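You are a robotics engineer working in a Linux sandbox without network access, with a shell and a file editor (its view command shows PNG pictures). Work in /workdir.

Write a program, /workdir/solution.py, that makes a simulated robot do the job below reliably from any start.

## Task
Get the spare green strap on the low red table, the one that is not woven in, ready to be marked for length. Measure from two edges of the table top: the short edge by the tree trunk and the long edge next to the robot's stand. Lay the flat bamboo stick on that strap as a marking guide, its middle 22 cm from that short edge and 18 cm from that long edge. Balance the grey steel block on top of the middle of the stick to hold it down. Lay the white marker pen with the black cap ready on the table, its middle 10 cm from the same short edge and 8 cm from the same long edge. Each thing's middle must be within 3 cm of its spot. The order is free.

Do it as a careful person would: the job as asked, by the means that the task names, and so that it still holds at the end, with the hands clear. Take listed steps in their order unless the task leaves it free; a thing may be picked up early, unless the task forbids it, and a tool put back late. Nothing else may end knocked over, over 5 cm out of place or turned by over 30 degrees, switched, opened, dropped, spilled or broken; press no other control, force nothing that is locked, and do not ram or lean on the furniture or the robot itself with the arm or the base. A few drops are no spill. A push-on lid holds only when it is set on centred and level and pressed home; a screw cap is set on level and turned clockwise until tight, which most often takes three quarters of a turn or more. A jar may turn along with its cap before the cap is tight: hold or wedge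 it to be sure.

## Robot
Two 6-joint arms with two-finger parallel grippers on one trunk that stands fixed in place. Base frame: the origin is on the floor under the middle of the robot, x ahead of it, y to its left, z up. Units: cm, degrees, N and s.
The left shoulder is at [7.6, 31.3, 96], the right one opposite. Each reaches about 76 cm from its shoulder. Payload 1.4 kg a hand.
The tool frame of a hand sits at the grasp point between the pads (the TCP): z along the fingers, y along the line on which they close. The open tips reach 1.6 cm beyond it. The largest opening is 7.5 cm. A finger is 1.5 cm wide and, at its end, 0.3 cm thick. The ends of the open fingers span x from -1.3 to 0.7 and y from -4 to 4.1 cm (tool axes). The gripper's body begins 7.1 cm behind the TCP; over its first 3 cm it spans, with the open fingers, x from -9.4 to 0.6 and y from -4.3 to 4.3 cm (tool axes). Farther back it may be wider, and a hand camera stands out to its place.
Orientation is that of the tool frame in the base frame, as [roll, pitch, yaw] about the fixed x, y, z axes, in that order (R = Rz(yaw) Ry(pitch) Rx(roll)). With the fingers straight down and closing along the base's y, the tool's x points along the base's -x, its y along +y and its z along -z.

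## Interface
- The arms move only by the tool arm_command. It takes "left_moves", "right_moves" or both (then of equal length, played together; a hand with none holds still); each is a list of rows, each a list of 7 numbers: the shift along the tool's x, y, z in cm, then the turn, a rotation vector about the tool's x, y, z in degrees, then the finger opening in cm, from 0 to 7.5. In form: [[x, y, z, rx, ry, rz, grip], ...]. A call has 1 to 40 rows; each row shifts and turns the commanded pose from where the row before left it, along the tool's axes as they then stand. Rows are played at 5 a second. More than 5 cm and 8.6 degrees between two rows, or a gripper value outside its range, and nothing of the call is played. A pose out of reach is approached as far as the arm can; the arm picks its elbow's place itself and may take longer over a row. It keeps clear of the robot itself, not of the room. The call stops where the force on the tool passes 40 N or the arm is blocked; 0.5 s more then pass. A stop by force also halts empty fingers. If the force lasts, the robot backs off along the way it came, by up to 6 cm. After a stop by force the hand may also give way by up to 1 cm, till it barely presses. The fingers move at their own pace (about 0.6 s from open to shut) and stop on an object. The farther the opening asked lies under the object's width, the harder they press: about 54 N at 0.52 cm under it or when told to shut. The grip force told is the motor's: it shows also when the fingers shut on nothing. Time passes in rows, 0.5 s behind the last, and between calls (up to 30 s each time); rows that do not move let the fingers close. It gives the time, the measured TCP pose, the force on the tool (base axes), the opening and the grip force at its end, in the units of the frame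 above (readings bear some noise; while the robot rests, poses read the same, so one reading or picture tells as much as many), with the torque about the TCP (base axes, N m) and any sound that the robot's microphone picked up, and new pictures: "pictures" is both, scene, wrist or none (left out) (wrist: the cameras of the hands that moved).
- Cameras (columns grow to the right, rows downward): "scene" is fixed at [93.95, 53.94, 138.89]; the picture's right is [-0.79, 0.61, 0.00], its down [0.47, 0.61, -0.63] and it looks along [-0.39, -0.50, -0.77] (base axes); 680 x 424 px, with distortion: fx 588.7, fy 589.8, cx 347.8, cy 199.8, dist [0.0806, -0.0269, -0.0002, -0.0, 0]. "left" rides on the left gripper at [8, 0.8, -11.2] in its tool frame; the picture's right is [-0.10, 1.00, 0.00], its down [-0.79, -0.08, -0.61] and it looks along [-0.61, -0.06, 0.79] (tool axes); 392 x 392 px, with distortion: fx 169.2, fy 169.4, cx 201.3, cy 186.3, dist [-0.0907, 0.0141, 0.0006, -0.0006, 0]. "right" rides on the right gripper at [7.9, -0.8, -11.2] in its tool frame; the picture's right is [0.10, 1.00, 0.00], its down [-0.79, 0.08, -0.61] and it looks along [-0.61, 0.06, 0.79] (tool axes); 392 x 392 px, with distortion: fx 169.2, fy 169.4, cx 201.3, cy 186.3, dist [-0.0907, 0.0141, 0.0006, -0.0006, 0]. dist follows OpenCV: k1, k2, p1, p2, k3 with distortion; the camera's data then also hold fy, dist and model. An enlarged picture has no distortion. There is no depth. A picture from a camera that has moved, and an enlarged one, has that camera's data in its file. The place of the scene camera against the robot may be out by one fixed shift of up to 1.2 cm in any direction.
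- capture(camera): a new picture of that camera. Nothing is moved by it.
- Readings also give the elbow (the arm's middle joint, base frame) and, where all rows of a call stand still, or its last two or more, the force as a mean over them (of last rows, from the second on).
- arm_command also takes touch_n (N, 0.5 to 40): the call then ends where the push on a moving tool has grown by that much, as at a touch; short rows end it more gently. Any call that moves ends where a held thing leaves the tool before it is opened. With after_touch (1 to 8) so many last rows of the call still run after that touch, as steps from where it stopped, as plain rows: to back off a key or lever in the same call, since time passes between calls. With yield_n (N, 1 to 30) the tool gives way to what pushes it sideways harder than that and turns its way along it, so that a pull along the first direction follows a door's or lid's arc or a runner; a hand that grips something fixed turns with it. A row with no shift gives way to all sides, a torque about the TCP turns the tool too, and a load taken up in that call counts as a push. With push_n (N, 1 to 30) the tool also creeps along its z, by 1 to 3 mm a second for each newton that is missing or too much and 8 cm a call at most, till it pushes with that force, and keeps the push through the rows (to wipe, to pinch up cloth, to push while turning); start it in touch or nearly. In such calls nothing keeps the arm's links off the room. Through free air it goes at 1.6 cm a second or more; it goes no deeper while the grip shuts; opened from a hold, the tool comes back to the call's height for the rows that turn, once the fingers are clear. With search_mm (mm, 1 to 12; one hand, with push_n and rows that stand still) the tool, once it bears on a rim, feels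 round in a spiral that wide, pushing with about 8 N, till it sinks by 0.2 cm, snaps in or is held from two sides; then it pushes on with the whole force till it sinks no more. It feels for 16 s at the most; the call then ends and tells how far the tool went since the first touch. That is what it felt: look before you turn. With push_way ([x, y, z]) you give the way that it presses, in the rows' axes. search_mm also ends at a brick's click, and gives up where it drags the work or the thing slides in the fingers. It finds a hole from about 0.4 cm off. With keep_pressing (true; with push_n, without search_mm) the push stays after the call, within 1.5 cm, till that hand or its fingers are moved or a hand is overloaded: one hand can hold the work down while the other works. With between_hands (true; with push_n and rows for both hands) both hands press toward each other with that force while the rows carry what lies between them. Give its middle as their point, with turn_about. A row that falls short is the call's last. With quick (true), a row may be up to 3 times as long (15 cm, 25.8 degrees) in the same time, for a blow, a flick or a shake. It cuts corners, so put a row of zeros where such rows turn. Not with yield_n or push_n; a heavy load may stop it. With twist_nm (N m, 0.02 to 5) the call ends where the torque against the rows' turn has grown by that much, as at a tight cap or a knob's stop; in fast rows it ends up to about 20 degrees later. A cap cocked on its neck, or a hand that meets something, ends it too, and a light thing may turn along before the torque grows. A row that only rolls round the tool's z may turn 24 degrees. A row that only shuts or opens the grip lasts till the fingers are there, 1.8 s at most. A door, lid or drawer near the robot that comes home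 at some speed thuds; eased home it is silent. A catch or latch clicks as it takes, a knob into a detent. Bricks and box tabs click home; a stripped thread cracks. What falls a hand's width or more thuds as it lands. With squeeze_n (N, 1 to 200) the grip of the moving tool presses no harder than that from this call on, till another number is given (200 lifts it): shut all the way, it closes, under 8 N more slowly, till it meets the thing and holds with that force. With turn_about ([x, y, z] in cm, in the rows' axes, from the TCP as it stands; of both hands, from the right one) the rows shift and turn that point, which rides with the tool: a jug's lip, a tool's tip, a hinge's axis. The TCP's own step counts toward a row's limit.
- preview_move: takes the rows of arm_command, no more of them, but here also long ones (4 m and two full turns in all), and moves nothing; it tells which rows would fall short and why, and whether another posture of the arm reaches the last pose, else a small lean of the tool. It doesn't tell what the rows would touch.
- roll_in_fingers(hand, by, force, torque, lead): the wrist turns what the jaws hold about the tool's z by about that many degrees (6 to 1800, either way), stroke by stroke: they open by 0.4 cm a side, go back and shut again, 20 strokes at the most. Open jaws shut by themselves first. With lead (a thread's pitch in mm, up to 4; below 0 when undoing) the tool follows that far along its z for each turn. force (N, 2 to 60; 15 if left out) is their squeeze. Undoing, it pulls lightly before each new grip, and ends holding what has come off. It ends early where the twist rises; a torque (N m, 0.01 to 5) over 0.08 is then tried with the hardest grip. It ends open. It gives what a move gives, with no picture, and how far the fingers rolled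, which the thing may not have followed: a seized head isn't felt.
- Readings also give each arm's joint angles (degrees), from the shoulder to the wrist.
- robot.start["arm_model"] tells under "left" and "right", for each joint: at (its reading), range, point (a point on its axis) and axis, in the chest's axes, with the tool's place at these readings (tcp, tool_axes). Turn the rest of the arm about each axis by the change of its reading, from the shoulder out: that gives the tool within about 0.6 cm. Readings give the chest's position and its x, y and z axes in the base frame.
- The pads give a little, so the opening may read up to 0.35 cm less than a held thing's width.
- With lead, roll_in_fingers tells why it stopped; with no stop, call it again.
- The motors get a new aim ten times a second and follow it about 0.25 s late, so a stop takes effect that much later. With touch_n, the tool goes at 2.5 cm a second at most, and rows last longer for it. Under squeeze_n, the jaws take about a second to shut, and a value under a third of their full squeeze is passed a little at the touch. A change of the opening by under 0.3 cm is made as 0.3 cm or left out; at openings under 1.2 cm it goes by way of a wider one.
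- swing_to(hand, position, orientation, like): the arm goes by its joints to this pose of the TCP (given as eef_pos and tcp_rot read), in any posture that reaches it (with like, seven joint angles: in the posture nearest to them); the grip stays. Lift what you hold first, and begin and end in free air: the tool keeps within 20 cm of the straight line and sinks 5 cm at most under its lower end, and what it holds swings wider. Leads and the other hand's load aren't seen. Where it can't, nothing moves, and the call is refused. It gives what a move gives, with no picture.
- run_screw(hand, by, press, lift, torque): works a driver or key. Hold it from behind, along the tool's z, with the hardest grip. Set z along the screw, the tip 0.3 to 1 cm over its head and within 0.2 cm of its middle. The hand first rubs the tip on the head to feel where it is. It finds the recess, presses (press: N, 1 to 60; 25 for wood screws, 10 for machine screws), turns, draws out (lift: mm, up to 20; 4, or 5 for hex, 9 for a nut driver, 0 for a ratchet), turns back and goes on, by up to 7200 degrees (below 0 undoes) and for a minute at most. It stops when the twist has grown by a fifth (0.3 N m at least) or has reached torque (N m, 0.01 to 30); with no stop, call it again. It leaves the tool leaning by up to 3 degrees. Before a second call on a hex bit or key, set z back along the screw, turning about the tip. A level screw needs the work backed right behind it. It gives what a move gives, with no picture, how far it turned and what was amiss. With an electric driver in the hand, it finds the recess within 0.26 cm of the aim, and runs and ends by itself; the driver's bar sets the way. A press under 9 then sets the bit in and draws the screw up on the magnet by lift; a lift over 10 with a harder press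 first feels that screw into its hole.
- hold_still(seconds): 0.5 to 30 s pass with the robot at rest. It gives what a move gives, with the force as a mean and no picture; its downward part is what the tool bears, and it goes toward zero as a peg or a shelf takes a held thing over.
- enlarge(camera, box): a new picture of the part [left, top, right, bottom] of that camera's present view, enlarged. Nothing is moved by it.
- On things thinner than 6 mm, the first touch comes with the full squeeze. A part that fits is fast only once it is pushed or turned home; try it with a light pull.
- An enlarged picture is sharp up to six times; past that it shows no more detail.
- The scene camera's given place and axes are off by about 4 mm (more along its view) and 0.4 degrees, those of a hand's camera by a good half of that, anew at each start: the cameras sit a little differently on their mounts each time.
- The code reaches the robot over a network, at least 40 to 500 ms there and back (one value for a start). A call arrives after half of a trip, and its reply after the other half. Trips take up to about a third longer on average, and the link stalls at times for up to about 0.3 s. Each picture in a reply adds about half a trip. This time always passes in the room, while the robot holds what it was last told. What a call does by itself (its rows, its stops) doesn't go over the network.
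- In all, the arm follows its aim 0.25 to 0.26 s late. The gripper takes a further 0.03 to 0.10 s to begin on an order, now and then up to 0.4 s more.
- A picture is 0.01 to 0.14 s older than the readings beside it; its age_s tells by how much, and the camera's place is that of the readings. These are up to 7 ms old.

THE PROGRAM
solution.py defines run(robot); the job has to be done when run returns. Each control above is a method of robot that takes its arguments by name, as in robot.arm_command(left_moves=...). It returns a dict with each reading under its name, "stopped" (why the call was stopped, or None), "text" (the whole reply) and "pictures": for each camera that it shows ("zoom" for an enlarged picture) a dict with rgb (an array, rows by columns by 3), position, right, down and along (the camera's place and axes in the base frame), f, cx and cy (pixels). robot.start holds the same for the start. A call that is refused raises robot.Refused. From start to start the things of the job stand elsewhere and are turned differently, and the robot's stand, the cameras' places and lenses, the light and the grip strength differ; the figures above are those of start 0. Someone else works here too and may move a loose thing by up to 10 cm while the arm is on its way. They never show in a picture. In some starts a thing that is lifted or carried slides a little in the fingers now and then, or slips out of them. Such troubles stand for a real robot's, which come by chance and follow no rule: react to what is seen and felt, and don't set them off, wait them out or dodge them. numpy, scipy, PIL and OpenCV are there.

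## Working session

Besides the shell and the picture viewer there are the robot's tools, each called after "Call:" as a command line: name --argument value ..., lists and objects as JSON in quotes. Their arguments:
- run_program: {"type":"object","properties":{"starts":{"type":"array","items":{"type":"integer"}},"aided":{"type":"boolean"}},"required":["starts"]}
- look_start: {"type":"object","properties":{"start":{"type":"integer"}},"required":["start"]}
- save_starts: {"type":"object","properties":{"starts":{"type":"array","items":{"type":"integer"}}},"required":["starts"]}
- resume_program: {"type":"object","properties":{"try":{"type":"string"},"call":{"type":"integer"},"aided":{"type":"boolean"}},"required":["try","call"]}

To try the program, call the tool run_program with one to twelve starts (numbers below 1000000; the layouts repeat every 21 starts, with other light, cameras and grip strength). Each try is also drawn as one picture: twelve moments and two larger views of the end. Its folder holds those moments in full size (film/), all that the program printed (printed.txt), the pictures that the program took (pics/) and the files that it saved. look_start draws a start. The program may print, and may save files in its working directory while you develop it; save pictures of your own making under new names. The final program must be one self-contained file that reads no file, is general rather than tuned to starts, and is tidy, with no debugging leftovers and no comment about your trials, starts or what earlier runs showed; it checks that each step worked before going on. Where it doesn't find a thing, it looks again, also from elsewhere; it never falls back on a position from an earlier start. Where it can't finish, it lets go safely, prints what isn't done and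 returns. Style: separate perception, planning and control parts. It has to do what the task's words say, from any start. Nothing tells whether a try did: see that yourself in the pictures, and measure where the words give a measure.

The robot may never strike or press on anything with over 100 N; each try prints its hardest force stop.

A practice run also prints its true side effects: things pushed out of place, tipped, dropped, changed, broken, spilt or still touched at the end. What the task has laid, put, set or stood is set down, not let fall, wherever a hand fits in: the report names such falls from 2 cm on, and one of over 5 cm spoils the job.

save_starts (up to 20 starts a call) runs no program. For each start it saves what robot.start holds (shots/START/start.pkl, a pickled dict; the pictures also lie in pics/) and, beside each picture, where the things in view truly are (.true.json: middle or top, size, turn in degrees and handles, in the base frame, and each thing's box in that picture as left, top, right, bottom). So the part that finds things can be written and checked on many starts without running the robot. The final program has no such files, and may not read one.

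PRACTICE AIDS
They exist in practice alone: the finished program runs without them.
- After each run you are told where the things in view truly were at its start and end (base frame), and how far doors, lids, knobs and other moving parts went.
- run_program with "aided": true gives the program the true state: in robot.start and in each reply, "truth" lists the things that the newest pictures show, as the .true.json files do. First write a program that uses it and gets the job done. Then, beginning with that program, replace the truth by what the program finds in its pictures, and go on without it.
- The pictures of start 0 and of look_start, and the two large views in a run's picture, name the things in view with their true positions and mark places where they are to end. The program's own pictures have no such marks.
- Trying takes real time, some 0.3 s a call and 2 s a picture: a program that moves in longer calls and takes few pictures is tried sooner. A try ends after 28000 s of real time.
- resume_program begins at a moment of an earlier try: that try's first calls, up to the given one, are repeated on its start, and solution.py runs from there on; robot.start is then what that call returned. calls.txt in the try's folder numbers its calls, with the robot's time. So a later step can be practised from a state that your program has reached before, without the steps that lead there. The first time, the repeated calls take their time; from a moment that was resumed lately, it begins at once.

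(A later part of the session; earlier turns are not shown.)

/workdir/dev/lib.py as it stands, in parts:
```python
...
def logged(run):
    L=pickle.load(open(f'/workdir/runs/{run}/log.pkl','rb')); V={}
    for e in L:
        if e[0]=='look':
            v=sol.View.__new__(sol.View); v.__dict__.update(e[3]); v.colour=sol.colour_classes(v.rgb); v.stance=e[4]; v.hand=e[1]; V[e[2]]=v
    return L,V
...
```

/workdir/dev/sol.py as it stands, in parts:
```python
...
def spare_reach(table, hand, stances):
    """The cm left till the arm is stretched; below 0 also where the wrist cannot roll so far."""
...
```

Call:
run_program --starts '[1,4,13,14]' --aided true

```text
start 1: the program ran to its end; ended at 253 s after 192 calls; force stops 0; side effects: none; picture: runs/009_start1/film.png
truly, at the start (base frame, cm): bamboo packing stick middle [65.9, 11.4, 52.3], turned 180.0 degrees; red table top top [55.0, -15.0, 52.0], turned 88.0 degrees; steel weight middle [50.0, 0.8, 53.3], turned 90.0 degrees; marker pen middle [37.0, -33.9, 52.9], turned 90.0 degrees; spare strap on the red table middle [49.5, -5.3, 52.1], its own corners [[36.2, -10.7, 52.0], [60.9, -2.4, 52.1], [73.4, 4.6, 52.3], [24.5, -11.7, 52.4]], 100% lying open; low table middle [55.0, -15.0, 26.0], turned 88.0 degrees; second long strap on the red table middle [58.7, -25.8, 52.1], its own corners [[34.4, -30.6, 52.0], [83.4, -24.1, 52.3], [78.7, -22.9, 52.1], [50.7, -25.5, 52.1]], 100% lying open; fourth long strap on the red table middle [61.1, -21.6, 52.1], its own corners [[37.5, -23.4, 52.1], [84.8, -21.4, 51.9], [84.8, -19.9, 51.9], [37.4, -21.9, 52.1]], 100% lying open; far cross strap on the red table middle [61.8, -28.8, 52.2], its own corners [[63.4, -41.5, 52.0], [62.4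, -18.7, 52.2], [59.2, -2.0, 52.2], [60.7, -55.6, 52.7]], 100% lying open; first long strap on the red table middle [62.6, -27.0, 52.1], its own corners [[39.7, -30.3, 52.0], [85.7, -25.3, 51.5], [85.6, -23.8, 51.5], [39.5, -28.8, 52.0]], 100% lying open; third long strap on the red table middle [64.2, -23.4, 52.6], its own corners [[42.4, -25.6, 52.7], [86.2, -23.8, 52.8], [76.5, -22.0, 52.8], [49.3, -23.3, 52.7]], 100% lying open; middle cross strap on the red table middle [64.8, -25.7, 52.1], its own corners [[65.9, -45.3, 52.1], [64.8, -6.1, 52.3], [63.4, -6.1, 52.3], [64.4, -45.3, 52.1]], 100% lying open; near cross strap on the red table middle [68.0, -22.9, 52.3], its own corners [[70.5, -41.7, 52.1], [67.1, -3.3, 52.2], [64.2, 3.2, 54.1], [69.1, -49.5, 52.9]], 100% lying open
truly, at the end (base frame, cm): bamboo packing stick middle [51.4, -4.6, 52.4], turned -161.0 degrees; red table top top [55.0, -15.0, 52.0], turned 88.0 degrees; steel weight middle [51.9, -4.5, 54.0], turned 19.0 degrees; marker pen middle [41.6, 7.0, 52.9], turned -122.0 degrees; spare strap on the red table middle [48.5, -4.9, 52.1], its own corners [[35.3, -10.5, 52.0], [59.8, -1.9, 52.0], [72.2, 5.4, 52.3], [23.5, -11.6, 52.4]], 100% lying open; second long strap on the red table middle [58.7, -25.8, 52.1], its own corners [[34.4, -30.6, 52.1], [83.4, -24.1, 52.3], [78.7, -22.9, 52.1], [50.7, -25.5, 52.1]], 100% lying open; far cross strap on the red table middle [61.8, -28.8, 52.2], its own corners [[63.4, -41.5, 52.0], [62.4, -18.7, 52.2], [59.2, -2.0, 52.1], [60.7, -55.6, 52.7]], 100% lying open; fourth long strap on the red table middle [61.1, -21.6, 52.1], its own corners [[37.5, -23.4, 52.1], [84.8, -21.4, 51.9], [84.8, -19.9, 51.9], [37.5, -21.9, 52.1]], 100% lying open; first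 long strap on the red table middle [62.6, -27.0, 52.1], its own corners [[39.7, -30.3, 52.0], [85.7, -25.3, 51.5], [85.6, -23.8, 51.5], [39.5, -28.8, 52.0]], 100% lying open; low table middle [55.0, -15.0, 26.0], turned 88.0 degrees; third long strap on the red table middle [64.2, -23.4, 52.6], its own corners [[42.4, -25.6, 52.7], [86.2, -23.8, 52.8], [76.5, -22.0, 52.8], [49.3, -23.3, 52.7]], 100% lying open; middle cross strap on the red table middle [64.8, -25.7, 52.1], its own corners [[65.9, -45.3, 52.1], [64.9, -6.1, 52.3], [63.4, -6.1, 52.3], [64.4, -45.3, 52.1]], 100% lying open; near cross strap on the red table middle [68.0, -22.9, 52.3], its own corners [[70.5, -41.7, 52.1], [67.1, -3.3, 52.2], [64.3, 3.2, 54.1], [69.1, -49.5, 52.9]], 100% lying open
Done: the stick lies on the spare strap, the block is balanced on it and the pen lies ready.

start 4: the program ran to its end; ended at 296 s after 175 calls; force stops 0; side effects: none; picture: runs/009_start4/film.png
truly, at the start (base frame, cm): bamboo packing stick middle [52.9, 12.8, 52.3], turned -180.0 degrees; red table top top [60.0, -15.0, 52.0], turned 88.0 degrees; steel weight middle [42.0, 0.4, 53.2], turned 90.0 degrees; marker pen middle [45.2, -38.7, 52.9], turned 90.0 degrees; spare strap on the red table middle [54.5, -5.3, 52.1], its own corners [[41.2, -10.7, 52.0], [65.9, -2.4, 52.0], [78.4, 4.6, 52.3], [29.5, -11.7, 52.4]], 100% lying open; low table middle [60.0, -15.0, 26.0], turned 88.0 degrees; second long strap on the red table middle [63.7, -25.8, 52.1], its own corners [[39.4, -30.6, 52.1], [88.4, -24.1, 52.3], [83.7, -22.9, 52.1], [55.7, -25.5, 52.1]], 100% lying open; fourth long strap on the red table middle [66.1, -21.5, 52.1], its own corners [[42.5, -23.4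, 52.1], [89.8, -21.3, 51.9], [89.8, -19.8, 51.9], [42.5, -21.9, 52.1]], 100% lying open; far cross strap on the red table middle [66.8, -28.8, 52.2], its own corners [[68.4, -41.5, 52.0], [67.4, -18.7, 52.2], [64.2, -2.0, 52.2], [65.7, -55.5, 52.7]], 100% lying open; third long strap on the red table middle [69.2, -23.3, 52.6], its own corners [[47.4, -25.6, 52.7], [91.2, -23.8, 52.8], [81.5, -22.0, 52.8], [54.3, -23.3, 52.7]], 100% lying open; first long strap on the red table middle [67.6, -26.9, 52.1], its own corners [[44.7, -30.3, 52.0], [90.7, -25.3, 51.5], [90.6, -23.8, 51.5], [44.6, -28.8, 52.0]], 100% lying open; middle cross strap on the red table middle [69.8, -25.7, 52.1], its own corners [[70.9, -45.3, 52.1], [69.9, -6.0, 52.3], [68.4, -6.1, 52.3], [69.4, -45.3, 52.1]], 100% lying open; near cross strap on the red table middle [73.0, -22.9, 52.3], its own corners [[75.5, -41.6, 52.1], [72.1, -3.3, 52.2], [69.2, 3.2, 54.1], [74.1, -49.4, 52.9]], 100% lying open
truly, at the end (base frame, cm): bamboo packing stick middle [56.9, -5.1, 52.4], turned -160.0 degrees; red table top top [60.0, -15.0, 52.0], turned 88.0 degrees; steel weight middle [56.6, -5.2, 54.0], turned 18.0 degrees; marker pen middle [46.9, 7.3, 52.9], turned -121.0 degrees; spare strap on the red table middle [54.7, -5.0, 52.1], its own corners [[41.4, -10.4, 52.0], [66.1, -2.2, 52.0], [78.7, 4.7, 52.3], [29.6, -11.2, 52.4]], 100% lying open; second long strap on the red table middle [63.8, -25.7, 52.1], its own corners [[39.5, -30.2, 52.1], [88.5, -24.3, 52.2], [83.8, -23.0, 52.1], [55.8, -25.3, 52.1]], 100% lying open; far cross strap on the red table middle [66.9, -28.7, 52.2], its own corners [[68.3, -41.4, 52.0], [67.6, -18.6, 52.3], [64.7, -1.9, 52.1], [65.4, -55.5, 52.7]], 100% lying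 open; fourth long strap on the red table middle [66.3, -21.5, 52.1], its own corners [[42.7, -23.1, 52.1], [90.0, -21.6, 51.9], [90.0, -20.1, 51.9], [42.6, -21.6, 52.1]], 100% lying open; first long strap on the red table middle [67.7, -26.9, 52.1], its own corners [[44.8, -29.8, 52.0], [90.8, -25.5, 51.4], [90.7, -24.1, 51.4], [44.6, -28.3, 52.0]], 100% lying open; low table middle [60.0, -15.0, 26.0], turned 88.0 degrees; third long strap on the red table middle [69.4, -23.3, 52.6], its own corners [[47.5, -25.2, 52.6], [91.3, -24.1, 52.8], [81.7, -22.1, 52.8], [54.5, -23.1, 52.6]], 100% lying open; middle cross strap on the red table middle [69.9, -25.6, 52.1], its own corners [[70.7, -45.3, 52.1], [70.2, -6.0, 52.3], [68.7, -6.0, 52.3], [69.2, -45.3, 52.1]], 100% lying open; near cross strap on the red table middle [73.1, -22.9, 52.3], its own corners [[75.4, -41.7, 52.1], [72.5, -3.3, 52.2], [69.8, 3.2, 54.1], [73.9, -49.5, 52.9]], 100% lying open
Looking again: the fingers did not get down beside the stick
Done: the stick lies on the spare strap, the block is balanced on it and the pen lies ready.

start 13: the program ran to its end; ended at 592 s after 354 calls; force stops 0; side effects: none; picture: runs/009_start13/film.png
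truly, at the start (base frame, cm): bamboo packing stick middle [42.0, 14.4, 52.3], turned 180.0 degrees; red table top top [55.0, -15.0, 52.0], turned 88.0 degrees; steel weight middle [45.7, -1.3, 53.3], turned 90.0 degrees; marker pen middle [55.6, -38.2, 52.9], turned 90.0 degrees; spare strap on the red table middle [49.5, -5.3, 52.1], its own corners [[36.2, -10.7, 52.0], [60.9, -2.4, 52.1], [73.4, 4.6, 52.3], [24.5, -11.7, 52.4]], 100% lying open; second long strap on the red table middle [58.7, -25.8, 52.1], its own corners [[34.4, -30.6, 52.1], [83.4, -24.1, 52.3], [78.7, -22.9, 52.1], [50.7, -25.5, 52.1]], 100% lying open; fourth long strap on the red table middle [61.1, -21.6, 52.1], its own corners [[37.5, -23.4, 52.1], [84.8, -21.4, 51.9], [84.8, -19.9, 51.9], [37.4, -21.9, 52.1]], 100% lying open; far cross strap on the red table middle [61.8, -28.8, 52.2], its own corners [[63.4, -41.5, 52.0], [62.4, -18.7, 52.2], [59.2, -2.0, 52.2], [60.7, -55.6, 52.7]], 100% lying open; low table middle [55.0, -15.0, 26.0], turned 88.0 degrees; first long strap on the red table middle [62.6, -27.0, 52.1], its own corners [[39.7, -30.3, 52.0], [85.7, -25.3, 51.5], [85.6, -23.8, 51.5], [39.5, -28.8, 52.0]], 100% lying open; third long strap on the red table middle [64.2, -23.4, 52.6], its own corners [[42.4, -25.6, 52.7], [86.2, -23.8, 52.8], [76.5, -22.0, 52.8], [49.3, -23.3, 52.7]], 100% lying open; middle cross strap on the red table middle [64.8, -25.7, 52.1], its own corners [[65.9, -45.3, 52.1], [64.8, -6.1, 52.3], [63.4, -6.1, 52.3], [64.4, -45.3, 52.1]], 100% lying open; near cross strap on the red table middle [68.0, -22.9, 52.3], its own corners [[70.5, -41.7, 52.1], [67.1, -3.3, 52.2], [64.2, 3.2, 54.1], [69.1, -49.5, 52.9]], 100% lying open
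truly, at the end (base frame, cm): bamboo packing stick middle [51.4, -6.1, 52.4], turned -153.0 degrees; red table top top [55.0, -15.0, 52.0], turned 88.0 degrees; steel weight middle [51.2, -5.7, 54.0], turned 26.0 degrees; marker pen middle [42.4, 5.4, 52.9], turned -122.0 degrees; spare strap on the red table middle [50.6, -6.5, 52.1], its own corners [[38.1, -13.6, 52.1], [61.6, -2.3, 52.0], [73.2, 6.2, 52.3], [26.6, -15.9, 52.4]], 100% lying open; second long strap on the red table middle [58.7, -25.8, 52.1], its own corners [[34.4, -30.6, 52.1], [83.4, -24.1, 52.3], [78.7, -22.9, 52.1], [50.7, -25.5, 52.1]], 100% lying open; far cross strap on the red table middle [61.8, -28.8, 52.2], its own corners [[63.4, -41.5, 52.0], [62.4, -18.7, 52.2], [59.3, -2.0, 52.1], [60.7, -55.6, 52.7]], 100% lying open; fourth long strap on the red table middle [61.1, -21.6, 52.1], its own corners [[37.5, -23.4, 52.1], [84.8, -21.4, 51.9], [84.8, -19.9, 51.9], [37.5, -21.9, 52.1]], 100% lying open; first long strap on the red table middle [62.6, -27.0, 52.1], its own corners [[39.7, -30.3, 52.0], [85.7, -25.3, 51.5], [85.6, -23.8, 51.5], [39.6, -28.8, 52.0]], 100% lying open; third long strap on the red table middle [64.2, -23.4, 52.6], its own corners [[42.4, -25.6, 52.7], [86.2, -23.8, 52.8], [76.5, -22.0, 52.8], [49.3, -23.3, 52.6]], 100% lying open; low table middle [55.0, -15.0, 26.0], turned 88.0 degrees; middle cross strap on the red table middle [64.8, -25.7, 52.2], its own corners [[65.9, -45.3, 52.1], [64.9, -6.0, 52.4], [63.4, -6.1, 52.4], [64.4, -45.3, 52.1]], 100% lying open; near cross strap on the red table middle [68.0, -22.9, 52.3], its own corners [[70.5, -41.7, 52.1], [67.1, -3.3, 52.2], [64.3, 3.2, 54.2], [69.1, -49.5, 52.9]], 100% lying open
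Looking again: the stick is not where it was
Looking again: the stick is not where it was
Looking again: the stick is not where it was
Looking again: the stick is not where it was
Looking again: the stick is not where it was
Looking again: the fingers did not shut on the stick
Done: the stick lies on the spare strap, the block is balanced on it and the pen lies ready.

start 14: the program ran to its end; ended at 319 s after 223 calls; force stops 0; side effects: none; picture: runs/009_start14/film.png
truly, at the start (base frame, cm): bamboo packing stick middle [68.1, 16.4, 52.3], turned 180.0 degrees; red table top top [60.0, -10.0, 52.0], turned 88.0 degrees; steel weight middle [52.8, 2.8, 53.3], turned 90.0 degrees; marker pen middle [58.2, -36.1, 52.9], turned 90.0 degrees; spare strap on the red table middle [54.5, -0.3, 52.1], its own corners [[41.2, -5.7, 52.0], [65.9, 2.6, 52.1], [78.4, 9.6, 52.3], [29.5, -6.7, 52.4]], 100% lying open; second long strap on the red table middle [63.7, -20.8, 52.1], its own corners [[39.4, -25.6, 52.1], [88.4, -19.1, 52.3], [83.7, -17.9, 52.1], [55.7, -20.5, 52.1]], 100% lying open; low table middle [60.0, -10.0, 26.0], turned 88.0 degrees; fourth long strap on the red table middle [66.1, -16.6, 52.1], its own corners [[42.5, -18.4, 52.1], [89.8, -16.4, 51.9], [89.8, -14.9, 51.9], [42.4, -16.9, 52.1]], 100% lying open; far cross strap on the red table middle [66.8, -23.8, 52.2], its own corners [[68.4, -36.5, 52.0], [67.4, -13.7, 52.2], [64.2, 3.0, 52.2], [65.7, -50.6, 52.7]], 100% lying open; first long strap on the red table middle [67.6, -22.0, 52.1], its own corners [[44.7, -25.3, 52.0], [90.7, -20.3, 51.5], [90.6, -18.8, 51.5], [44.5, -23.8, 52.0]], 100% lying open; third long strap on the red table middle [69.2, -18.4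, 52.6], its own corners [[47.4, -20.6, 52.7], [91.2, -18.8, 52.8], [81.5, -17.0, 52.8], [54.3, -18.3, 52.7]], 100% lying open; middle cross strap on the red table middle [69.8, -20.7, 52.1], its own corners [[70.9, -40.3, 52.1], [69.8, -1.1, 52.3], [68.4, -1.1, 52.3], [69.4, -40.3, 52.1]], 100% lying open; near cross strap on the red table middle [73.0, -17.9, 52.3], its own corners [[75.5, -36.7, 52.1], [72.1, 1.7, 52.2], [69.2, 8.2, 54.1], [74.1, -44.5, 52.9]], 100% lying open
truly, at the end (base frame, cm): bamboo packing stick middle [57.7, -0.9, 52.4], turned -153.0 degrees; red table top top [60.0, -10.0, 52.0], turned 88.0 degrees; steel weight middle [57.8, -1.0, 54.0], turned -154.0 degrees; marker pen middle [47.3, 12.8, 52.9], turned -123.0 degrees; spare strap on the red table middle [55.3, -2.0, 52.1], its own corners [[43.0, -9.5, 52.0], [66.1, 2.5, 52.0], [77.4, 11.4, 52.3], [31.5, -12.2, 52.4]], 100% lying open; second long strap on the red table middle [63.7, -21.2, 52.1], its own corners [[39.4, -25.6, 52.1], [88.4, -19.9, 52.2], [83.8, -18.6, 52.1], [55.7, -20.7, 52.1]], 100% lying open; far cross strap on the red table middle [66.8, -24.2, 52.2], its own corners [[68.2, -36.9, 52.0], [67.6, -14.1, 52.2], [64.7, 2.6, 52.1], [65.2, -51.0, 52.7]], 100% lying open; fourth long strap on the red table middle [66.2, -17.0, 52.1], its own corners [[42.6, -18.5, 52.1], [89.9, -17.1, 51.9], [89.9, -15.6, 51.9], [42.5, -17.0, 52.1]], 100% lying open; first long strap on the red table middle [67.6, -22.4, 52.1], its own corners [[44.7, -25.3, 52.0], [90.7, -21.1, 51.4], [90.6, -19.6, 51.4], [44.5, -23.8, 52.0]], 100% lying open; low table middle [60.0, -10.0, 26.0], turned 88.0 degrees; third long strap on the red table middle [69.3, -18.8, 52.6], its own corners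 [[47.4, -20.7, 52.7], [91.2, -19.6, 52.8], [81.6, -17.7, 52.8], [54.4, -18.5, 52.6]], 100% lying open; middle cross strap on the red table middle [69.8, -21.2, 52.1], its own corners [[70.6, -40.8, 52.1], [70.2, -1.5, 52.3], [68.7, -1.5, 52.3], [69.1, -40.8, 52.1]], 100% lying open; near cross strap on the red table middle [73.1, -18.4, 52.3], its own corners [[75.2, -37.2, 52.1], [72.5, 1.2, 52.2], [69.8, 7.7, 54.1], [73.7, -45.0, 52.9]], 100% lying open
Looking again: stopped in row 6 (right hand): the arm was blocked; the commanded pose is now the measured one
Done: the stick lies on the spare strap, the block is balanced on it and the pen lies ready.
```

```bash
cd /workdir/runs/009_start13; grep -v '^match\|^strap\|send' out.txt | sed 's/      TRUE//' | cut -c1-150 | awk '/^move/{n++} n>=2' | grep -v '^ s(\|^truth\|layout\|look#.* r q0.9\|look#.* l q0.9' | head -40; echo; grep -B1 -A0 'TRUE' out.txt | grep -v '^--' | paste - - | awk '{k=$(NF-1) $NF; if(k!=p) print; p=k}' | sed 's/  */ /g' | cut -c1-260 | sed 's/p([^)]*)//'
```

```text
move right stick(-19.31,28.82 y1.8 f0.00) h2 o-4.5 t35 l0 -> stick(-4.02,9.55 y21.5 f0.10) h22 o-4.5 t35 l0 cost 1.4
  look#11 r q0.10 err [ 0.67  1.57  1.47  0.36 -4.84  2.55]
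again 0.77 [stick(-19.31,28.82 y1.8 f0.00) 0.00] [stick(-1.82,-6.57 y135.0 f0.00) 0.82]
move right stick(-21.60,28.50 y1.7 f0.00) h2 o-3.0 t35 l0 -> stick(-4.02,9.55 y21.0 f0.10) h21 o-3.0 t35 l0 cost 0.8
  look#14 r q0.63 err [ 1.64 -1.1   1.46  0.08  0.55 -5.56]
again 0.85 [stick(-21.61,28.76 y1.7 f0.00) 0.79] [stick(-14.15,28.98 y1.3 f0.00) 1.00]
  look#15 l q0.88 err [ 0.23  0.57  2.41  0.97  1.49 -1.16]
  look#16 r q0.84 err [ 0.12  1.15  0.85  0.55 -3.22 -2.29]
move right stick(-21.60,28.53 y1.3 f0.00) h1 o-3.0 t35 l0 -> stick(-3.98,9.45 y21.0 f0.10) h21 o-3.0 t35 l0 cost 0.9
  look#17 r q0.20 err [ 0.12  1.15  0.85  0.55 -3.22 -2.29]
again 0.57 [stick(-21.60,28.53 y1.3 f0.00) 0.00] [stick(-20.02,31.46 y2.6 f0.00) 0.95]
  look#18 l q0.88 err [ 0.23  0.51  2.4   0.99  1.54 -1.13]
  look#20 l q0.85 err [ 0.53  0.95  2.45  0.91  1.86 -0.62]
move right stick(-19.38,28.82 y1.8 f0.00) h2 o-4.5 t35 l0 -> stick(-4.02,9.55 y21.5 f0.10) h22 o-4.5 t35 l0 cost 1.4
  look#22 r q0.10 err [ 0.82  1.7   1.76  0.37 -5.26  2.44]
again 0.76 [stick(-19.38,28.82 y1.8 f0.00) 0.00] [stick(-4.13,-5.30 y134.6 f0.00) 0.80]
  look#23 l q0.88 err [ 0.22  0.55  2.38  0.98  1.45 -1.14]
move right stick(-21.60,28.49 y1.4 f0.00) h1 o-3.0 t35 l0 -> stick(-4.02,9.55 y21.0 f0.10) h21 o-3.0 t35 l0 cost 0.9
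  look#25 r q0.61 err [ 1.24 -1.21  1.56  0.04  0.55 -5.43]
again 0.83 [stick(-21.61,28.75 y1.4 f0.00) 0.79] [stick(-14.43,28.94 y1.4 f0.00) 0.99]
  look#27 r q0.85 err [-0.06  1.06  0.84  0.55 -2.97 -2.22]
move right stick(-21.60,28.52 y1.5 f0.00) h2 o-3.0 t35 l0 -> stick(-3.98,9.45 y21.5 f0.10) h22 o-3.0 t35 l0 cost 0.9
  look#28 r q0.58 err [ 1.54 -1.06  1.48  0.29  0.53 -5.7 ]
again 0.85 [stick(-21.61,28.74 y1.7 f0.00) 0.79] [stick(-20.80,28.77 y1.6 f0.00) 0.81]
  look#29 r q0.74 err [ 1.75 -1.16  1.29 -0.12  0.59 -5.76]
again 0.81 [stick(-20.79,28.69 y1.6 f0.00) 0.80] [stick(-20.00,28.70 y1.2 f0.00) 0.82]
move left stick(-11.31,27.97 y-2.2 f0.00) h-2 o-6.0 t40 l0 -> stick(-3.98,9.45 y21.5 f0.10) h22 o-6.0 t40 l0 cost 3.7
  look#32 l q0.66 err [ 0.07  0.91  2.61  0.12  1.47 -1.7 ]
again 0.46 [stick(-11.15,28.21 y-2.0 f-0.00) 0.85] [stick(-21.61,28.73 y176.6 f0.00) 0.53]
  look#33 l q0.83 err [ 0.52  1.21  2.43  0.06  1.52 -2.07]
again 0.63 [stick(-10.90,28.33 y-2.3 f0.00) 0.99] [stick(-10.91,28.31 y177.3 f0.00) 0.94]
  look#34 l q0.67 err [ 1.26  0.45  2.56  0.7   0.65 -3.03]
  look#35 l q0.40 err [ 1.26  0.45  2.56  0.7   0.65 -3.03]
  look#36 l q0.88 err [ 0.31 -0.01  2.59  0.93  0.73 -0.76]
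move right block(-5.42,-0.56 y15.3 f0.00) h15 o0.0 t20 l0 -> block(-5.00,9.25 y21.9 f0.80) h22 o0.0 t20 l0 cost 0.0
  look#38 r q0.83 err [ 0.67  0.32  0.77 -0.02 -3.36 -2.66]
again 0.97 [block(-5.34,-0.57 y15.0 f0.00) 1.00] [block(-5.34,-0.57 y15.0 f0.00) 1.00]
  look#39 r q0.81 err [ 0.82  0.28  0.78  0.11 -3.51 -2.66]
again 0.92 [block(-5.34,-0.59 y15.0 f-0.00) 1.00] [block(-5.34,-0.59 y15.0 f-0.00) 1.00]
  look#40 r q0.84 err [ 0.95 -0.28  0.42  0.45 -3.98 -2.89]

[5s] layout stick(-21.60,28.46 y1.5 f0.00) block(-9.96,13.11 y91.9 f0.00) pen(0.84,-22.88 y91.6 f-0.00) stra ['stick', 'block', 'pen']	 TRUE s(-14.0,28.9 y182 f-0.05 t0) b(-9.8,13.4 y92 f0.05 t0) p(1.4,-23.2 y92 f-0.00 t0) strap(-30.6,
truth gripped block(-9.69,13.33 y91.5 f0.38)	 TRUE s(-14.0,28.9 y182 f-0.05 t0) b(-9.2,13.7 y92 f0.05 t1)  strap(-30.5,2.1 18.4,19.0)
truth held block(-4.70,1.14 y16.5 f1.85) 0.82 block(-4.65,1.57 y16.5 f1.70)	 TRUE s(-14.0,28.9 y182 f-0.05 t0) b(-4.3,1.2 y16 f2.05 t7)  strap(-30.6,2.1 18.4,19.0)
truth opened	 TRUE s(-11.3,28.2 y178 f-0.05 t0) b(-4.8,-0.4 y15 f-0.05 t0)  strap(-30.5,2.1 18.4,19.0)
truth down stick(-3.65,9.27 y21.4 f0.70)	 TRUE s(-4.9,9.9 y-159 f0.15 t0) b(-4.8,-0.4 y15 f-0.05 t0)  strap(-30.2,1.7 18.6,19.0)
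truth opened	 TRUE s(-4.7,9.5 y-156 f0.05 t3) b(-4.8,-0.4 y15 f-0.05 t0)  strap(-29.3,-0.8 18.1,20.1)
truth risen	 TRUE s(-4.9,9.8 y-158 f0.05 t2) b(-4.8,-0.4 y15 f-0.05 t0)  strap(-29.3,-0.7 18.1,20.0)
truth down block(-4.98,9.76 y21.7 f0.80)	 TRUE s(-4.8,9.9 y-158 f0.05 t1) b(-4.7,10.2 y21 f0.75 t1)  strap(-29.2,-0.7 18.2,20.1)
truth gripped block(-4.89,10.28 y22.2 f1.20)	 TRUE s(-4.9,10.3 y-157 f0.05 t1) b(-4.6,10.6 y22 f0.75 t1)  strap(-29.0,-1.2 18.1,20.3)
truth held block(-3.61,1.66 y29.1 f2.09) 0.89 block(-3.86,1.78 y29.2 f2.42)	 TRUE s(-4.9,10.5 y-156 f-0.05 t0) b(-2.8,1.6 y29 f1.85 t4)  strap(-28.3,-2.0 18.1,20.8)
truth gripped stick(-4.91,10.20 y24.0 f-0.00)	 TRUE s(-4.8,10.2 y-155 f-0.05 t0) b(-0.2,-0.1 y29 f0.05 t0)  strap(-28.4,-1.9 18.3,20.6)
truth down block(-4.66,8.55 y28.7 f0.34)	 TRUE s(-3.8,8.8 y-151 f0.05 t1) b(-4.0,9.1 y28 f0.75 t0)  strap(-28.3,-2.0 18.2,20.5)
truth opened	 TRUE s(-3.9,8.8 y-151 f0.05 t5) b(-4.1,9.2 y28 f0.75 t6)  strap(-28.4,-1.9 18.2,20.5)
```

```bash
cd /workdir/runs; for r in 009_start14 009_start1; do grep -B1 'TRUE' $r/out.txt | grep -v '^--' | paste - - | awk '{k=$(NF-1) $NF; if(k!=p) print; p=k}' | sed 's/  */ /g; s/p([^)]*)//' | cut -c1-200; echo; done; grep -B8 -A6 STOP 009_start14/out.txt | cut -c1-170
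```

```text
[5s] layout stick(7.38,26.26 y2.1 f0.00) block(-7.89,12.24 y92.0 f0.00) pen(-1.26,-26.18 y91.5 f0.00) stra ['stick', 'block', 'pen']	 TRUE s(7.2,26.7 y182 f-0.05 t0) b(-7.6,12.5 y92 f0.05 t0) p(-0.9,-
truth before grip stick(7.19,26.71 y2.6 f-0.00)	 TRUE s(7.2,26.7 y182 f-0.05 t0) b(-13.3,20.5 y-120 f-0.05 t0)  strap(-30.7,2.2 18.4,18.9)
truth opened	 TRUE s(-3.8,7.8 y-150 f0.05 t0) b(-9.8,12.4 y-146 f-0.05 t0)  strap(-28.6,-2.6 17.5,20.9)
truth gripped stick(-3.86,7.83 y29.4 f0.10)	 TRUE s(-3.7,7.9 y-151 f0.05 t0) b(-9.8,12.4 y-146 f-0.05 t0)  strap(-28.3,-3.2 17.6,20.8)
truth held stick(-3.63,8.08 y29.6 f3.41) 1.02 stick(-3.84,8.18 y29.7 f3.22)	 TRUE s(-3.1,8.2 y-151 f3.15 t0) b(-9.8,12.4 y-146 f-0.05 t0)  strap(-28.4,-3.2 17.5,20.7)

[4s] layout stick(9.58,26.82 y2.3 f0.00) block(-5.82,15.21 y92.2 f0.00) pen(-17.59,-19.06 y91.8 f-0.00) stra ['stick', 'block', 'pen']	 TRUE s(10.0,26.8 y182 f-0.05 t0) b(-5.5,15.6 y92 f0.05 t0) p(-17
truth held stick(-4.50,11.14 y21.3 f-0.16) 0.94 stick(-4.45,10.91 y21.2 f0.06)	 TRUE s(-6.2,10.8 y-158 f0.55 t2) b(-16.3,18.3 y90 f-0.05 t0)  strap(-30.9,1.9 17.7,19.6)
truth risen	 TRUE s(-5.7,9.8 y-165 f0.05 t0) b(-16.3,18.3 y90 f-0.05 t0)  strap(-31.1,2.7 17.9,19.1)
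truth gripped stick(-6.06,9.72 y15.9 f0.10)	 TRUE s(-5.7,9.9 y-165 f0.05 t0) b(-16.3,18.3 y90 f-0.05 t0)  strap(-31.4,2.3 17.3,19.7)
truth held stick(-4.17,10.64 y20.7 f3.66) 0.98 stick(-4.21,10.80 y20.7 f3.55)	 TRUE s(-3.9,10.8 y-160 f3.45 t1) b(-16.3,18.3 y90 f-0.05 t0)  strap(-31.6,2.2 17.2,19.6)
truth down block(-4.38,10.40 y21.7 f0.96)	 TRUE s(-4.0,10.3 y-159 f0.05 t1) b(-3.5,10.4 y21 f0.75 t1)  strap(-31.6,2.3 17.2,19.6)

      TRUE s(-4.6,9.1 y-161 f0.05 t0) b(-13.3,20.5 y-120 f-0.05 t0) p(-0.9,-26.1 y92 f-0.00 t0) strap(-30.7,2.2 18.4,18.9)
  send r [-14.33  19.65   2.06  58.14  39.62  -0.02] lag [0.24 0.07 0.44 0.08 0.05 0.04] w4.00 F[-1. -3.  3.]
  send r [-13.95  19.77   2.38  57.81  40.06  -0.62] lag [ 0.61  0.2   0.76 -0.25  0.49 -0.56] w4.00 F[-2. -3. -7.]
truth gripped block(-13.63,20.28 y57.8 f0.32)
      TRUE s(-4.6,9.1 y-161 f0.05 t0) b(-13.2,20.6 y-120 f0.05 t1) p(-0.9,-26.1 y92 f-0.00 t0) strap(-30.7,2.2 18.4,18.9)
  send r [-13.47  19.84   3.78  57.55  39.77  -0.87] lag [-0.12 -0.13 -1.04 -0.01 -0.77  0.31] w4.00 F[ 10.  11. -20.]
  send r [-14.12  19.38   4.22  57.73  38.74  -0.54] lag [-0.17 -0.4  -0.84 -0.07 -0.87 -0.52] w4.00 F[  6.   6. -16.]
  send r [-11.83  16.07   4.05  45.89  38.05  -2.19] lag [-0.72 -0.   -1.01  1.2  -1.56 -2.18] w4.00 F[  2.   2. -12.]
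  send r [-10.95  11.31   2.33  33.08  34.12  -2.23] lag [-2.69 -1.07 -2.73  1.5  -5.49 -2.23] w3.97 F[-0.  0. -3.] STOP stopped in row 6 (right hand): the arm was blocke
  send r [-10.77  11.26   2.19  33.11  34.04  -0.8 ] lag [ 0.18 -0.04 -0.17  0.03 -0.09  1.43] w4.00 F[-6. -3.  3.]
  send r [-11.08  11.21   1.95  33.13  33.79   0.28] lag [-0.13 -0.09 -0.41  0.05 -0.34  2.51] w4.00 F[-1. -0.  8.]
truth down block(-10.57,11.54 y33.1 f-0.11)
      TRUE s(-4.6,9.1 y-161 f0.05 t0) b(-9.8,12.4 y-146 f0.05 t0) p(-0.9,-26.1 y92 f-0.00 t0) strap(-30.7,2.2 18.4,18.9)
  send r [-10.97  10.4    1.63  32.77  32.91  -0.27] lag [-0.02 -0.9  -0.73 -0.31 -1.22  1.97] w7.48 F[ 2. -1.  7.]
truth opened
```

```bash
cd /workdir/runs; f(){ sed 's/      TRUE//; s/p([^)]*)//; s/strap(.*//; s/  */ /g' | cut -c1-150; }; echo ==1; grep -v '^match\|^strap' 009_start1/out.txt | awk '/^move/{n++} n==2' | sed -n '14,45p' | f; echo ==4;  grep -v '^match\|^strap' 009_start4/out.txt | grep -B11 -A3 'before grip stick' | grep -B14 -m1 -A0 'truth opened\|w5.4' | f; echo ==13; grep -v '^match\|^strap' 009_start13/out.txt | awk '/^move/{n++} n==2' | head -5 | f
```

```text
==1
 send l [ 4.21 26.26 1.99 3.05 40.9 -0.09] lag [ 1.01 -0.14 1.05 0.03 1.34 -0.03] w2.00 F[0. 0. 3.]
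truth gripped stick(10.09,26.57 y3.1 f-0.00)
 s(10.1,26.6 y-177 f0.05 t0) b(-16.3,18.3 y90 f-0.05 t0) 
 send l [ 4.57 26.24 3.68 3.18 41.11 0.07] lag [-0.28 0.07 -0.99 0.11 -0.66 0.17] w2.00 F[ 7. -2. -5.]
 send l [ 3.64 26.5 3.89 3.04 40.01 0.54] lag [-0.57 0.24 -1.1 -0.01 -0.89 0.63] w2.00 F[ 11. -4. -10.]
 send l [ 0.23 21.93 4.13 7.29 39.71 0.23] lag [-0.55 0.39 -0.86 -0.37 -1.2 0.3 ] w2.00 F[ 2. -1. -3.]
 send l [-3.18 17.31 4.23 11.65 39.91 0.31] lag [-0.53 0.49 -0.76 -0.62 -1. 0.35] w2.00 F[-2. 2. -0.]
 send l [-5.99 11.94 5.37 16.53 40.9 -0.24] lag [ 0.08 -0.17 0.38 -0.36 -0. -0.22] w2.00 F[-4. 4. 4.]
 send l [-8.51 6.92 6.11 20.86 41.02 -1.8 ] lag [ 0.98 -0.47 1.12 -0.64 0.11 -1.8 ] w2.00 F[2. 0. 2.] SHORT True
 look#11 l q0.73 err [-0.96 0.17 -0.68 -0.84 0.35 -1.52]
truth held stick(-1.68,8.71 y21.2 f3.04) 0.81 stick(-1.69,8.47 y21.1 f2.98)
 s(-3.0,8.6 y-159 f2.55 t3) b(-16.3,18.3 y90 f-0.05 t0) 
 send l [-10.16 8.23 2.53 21.88 40.42 1.69] lag [ 0.24 0.58 -0.04 -0.25 -0.37 -0.1 ] w2.00 F[ 2. -2. -2.]
 look#12 l q0.50 err [-0.66 0.51 -1.16 -1.51 -0.07 -0.83]
truth held stick(-4.50,11.14 y21.3 f-0.16) 0.94 stick(-4.45,10.91 y21.2 f0.06)
 s(-6.2,10.8 y-158 f0.55 t2) b(-16.3,18.3 y90 f-0.05 t0) 
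 send l [-9.55 7.04 2.79 21.4 40.64 0.31] lag [ 0.01 0.66 -0.15 -0.35 -0.63 0.21] w2.00 F[ 2. -2. -2.]
 send l [-9.29 6.83 2.8 21.34 40.93 -0.22] lag [ 0.04 0.53 -0.24 -0.51 -0.6 -0.02] w2.00 F[-2. 3. 4.]
truth over stick(-3.98,9.40 y21.3 f0.81) stick(-4.02,9.55 y21.5 f0.10)
 s(-5.5,8.9 y-158 f1.45 t1) b(-16.3,18.3 y90 f-0.05 t0) 
 send l [-9.26 6.82 2.6 21.38 41.03 -0.3 ] lag [ 0.11 0.39 0.02 -0.63 -0.47 -0.32] w2.00 F[-3. 2. 2.]
 send l [-9.25 6.82 2.62 21.38 41.03 -0.3 ] lag [ 0.12 0.39 0.04 -0.63 -0.47 -0.32] w2.00 F[ 1. -1. -1.]
truth down stick(-3.94,9.40 y21.4 f0.63)
 s(-5.5,8.9 y-158 f1.25 t1) b(-16.3,18.3 y90 f-0.05 t0) 
 send l [-9.19 6.76 2.77 21.45 41.03 -0.23] lag [ 0.18 0.33 0.19 -0.57 -0.47 -0.24] w5.41 F[-2. 2. 2.]
truth opened
 s(-5.5,8.9 y-158 f0.05 t0) b(-16.3,18.3 y90 f-0.05 t0) 
 send l [-9.61 8.41 3.54 20.58 40.25 0.77] lag [-0.6 1.33 -1.42 -0.3 -0.31 1.24] w5.41 F[ 0. 0. -2.]
 send l [-8.88 7.66 13.25 20.44 40.53 -0.22] lag [ 0.13 0.57 -0.71 -0.44 -0.03 0.25] w5.41 F[ 4. -6. -4.]
truth risen
 s(-5.7,9.8 y-165 f0.05 t0) b(-16.3,18.3 y90 f-0.05 t0) 
 send l [-14.95 19.47 22.45 -0.07 9.83 0.35] lag [ 0.05 0.47 -0.55 -0.07 -0.17 0.35] w7.50 F[ 2. -1. -2.]
==4
 s(-8.1,27.5 y-178 f-0.05 t0) b(-18.5,14.8 y92 f-0.05 t0) 
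move right stick(-8.08,27.25 y2.1 f0.00) h2 o-6.0 t40 l0 -> stick(-4.02,9.55 y21.5 f0.10) h22 o-6.0 t40 l0 cost 4.8
 send l [-30.07 49.93 25.94 0.41 9.94 0.3 ] lag [ 0.04 -0.04 -0.2 0.41 -0.06 0.3 ] w7.49 F[ 0. -1. -2.]
 send r [-14.35 27.35 7.86 2.34 40.18 0.67] lag [0.18 0.34 0.81 0.23 0.18 0.67] w7.49 F[ -7. -12. 6.]
 look#3 r q0.77 err [-1.31 -1.67 -0.82 0.75 -1.78 -1.24]
again 0.86 [stick(-8.48,27.59 y1.8 f0.00) 1.00] [stick(-8.48,27.59 y1.8 f0.00) 1.00]
 send r [-14.98 26.83 3.13 1.77 39.42 -0.64] lag [ 0.13 -0.22 0.49 0.22 -0.4 0.03] w5.00 F[-2. -2. 5.]
 look#4 r q0.68 err [-0.67 -2.11 -0.85 0.24 -1.67 -0.99]
again 0.81 [stick(-7.64,27.42 y1.1 f0.00) 1.00] [stick(-7.64,27.42 y1.1 f0.00) 1.00]
 send r [-14.35 26.55 3.24 1.37 39.73 -0.17] lag [-0.13 -0.97 1.28 0.51 -0.67 -0.14] w5.00 F[ 0. -0. 1.] SHORT True
 send r [-14.42 26.44 2.92 1.3 39.63 -0.24] lag [-0.34 -0.86 1.57 0.23 -0.37 -0.24] w5.00 F[ 0. 0. -0.] SHORT True
truth before grip stick(-7.64,27.42 y1.1 f0.00)
 s(-8.1,27.5 y-178 f-0.05 t0) b(-18.5,14.8 y92 f-0.05 t0) 
 send r [-14.44 26.41 2.73 1.13 39.63 -0.09] lag [-0.02 -0.03 -0.19 -0.17 0. 0.15] w5.39 F[1. 0. 0.]
truth opened
==13
move right stick(-19.31,28.82 y1.8 f0.00) h2 o-4.5 t35 l0 -> stick(-4.02,9.55 y21.5 f0.10) h22 o-4.5 t35 l0 cost 1.4
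 send l [-27.22 48.28 23.82 0.02 9.75 0.23] lag [ 0.08 0.02 -0.32 0.02 -0.25 0.23] w7.49 F[ 2. -1. -2.]
 send r [-24.37 28.9 7.49 2.09 34.5 0.15] lag [-0.16 0.24 0.39 0.24 -0.5 0.15] w7.49 F[-2. -6. 4.]
 look#11 r q0.10 err [ 0.67 1.57 1.47 0.36 -4.84 2.55]
again 0.77 [stick(-19.31,28.82 y1.8 f0.00) 0.00] [stick(-1.82,-6.57 y135.0 f0.00) 0.82]
```

```bash
cd /workdir/runs; grep -n 'arm_command' 009_start14/calls.txt | awk '{print NR": "$0}' | sed -n "$(grep '  send' 009_start14/out.txt | grep -v RESTATED | grep -n STOP | cut -d: -f1)p"; cd ../dev; python3 - <<'E'
from lib import *
from sol import *
L,V=logged('009_start14'); S=[e for e in L if e[0]=='send']
k=[i for i,e in enumerate(S) if e[1]=='right' and e[3]]
for i in k[:7]: e=S[i]; print(e[2],e[5]['right_joint angles'],e[5]['right_elbow'],[x for x in e[5] if 'reach' in x], spare_reach(e[4],'right',e[2]))
E
```

```text
62: 99:99 142.2 s arm_command
[-10.03  25.77   8.12  60.49  50.06  -6.9 ] [44.4, 95.5, 0.0, 51.8, -6.0, 84.2, -14.3] [26.21, -10.19, 93.51] [] 2.5696535878324482
[-8.77 26.16 11.45 59.81 51.22 -8.07] [44.2, 93.3, 0.0, 52.8, -4.5, 84.5, -14.5] [26.3, -10.2, 94.5] [] 2.8259904462764283
[-9.42 25.87 11.75 59.98 50.32 -6.93] [44.3, 91.0, 0.0, 56.3, -4.7, 84.5, -14.4] [26.31, -10.19, 95.51] [] 3.277146183784893
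[-6.67 22.1  11.46 46.98 49.96 -6.82] [42.0, 90.0, 0.0, 59.2, -6.5, 91.7, -7.8] [27.1, -11.0, 95.99] [] 3.774497846990762
[-3.55 18.05 11.29 33.26 50.08 -5.34] [38.8, 90.9, 0.0, 60.1, -3.7, 97.6, 0.4] [28.11, -12.2, 95.6] [] 3.6920286096757593
[-6.17 16.44  7.68 34.78 43.32 -6.1 ] [38.2, 91.3, 0.0, 59.5, -3.4, 95.9, 0.6] [28.29, -12.38, 95.41] [] 3.8357028295483815
[-5.81 17.17  7.32 34.89 52.06 -3.25] [38.3, 90.4, 0.0, 66.8, -17.9, 95.8, 0.6] [28.31, -12.4, 95.81] [] 5.080623872508561
```

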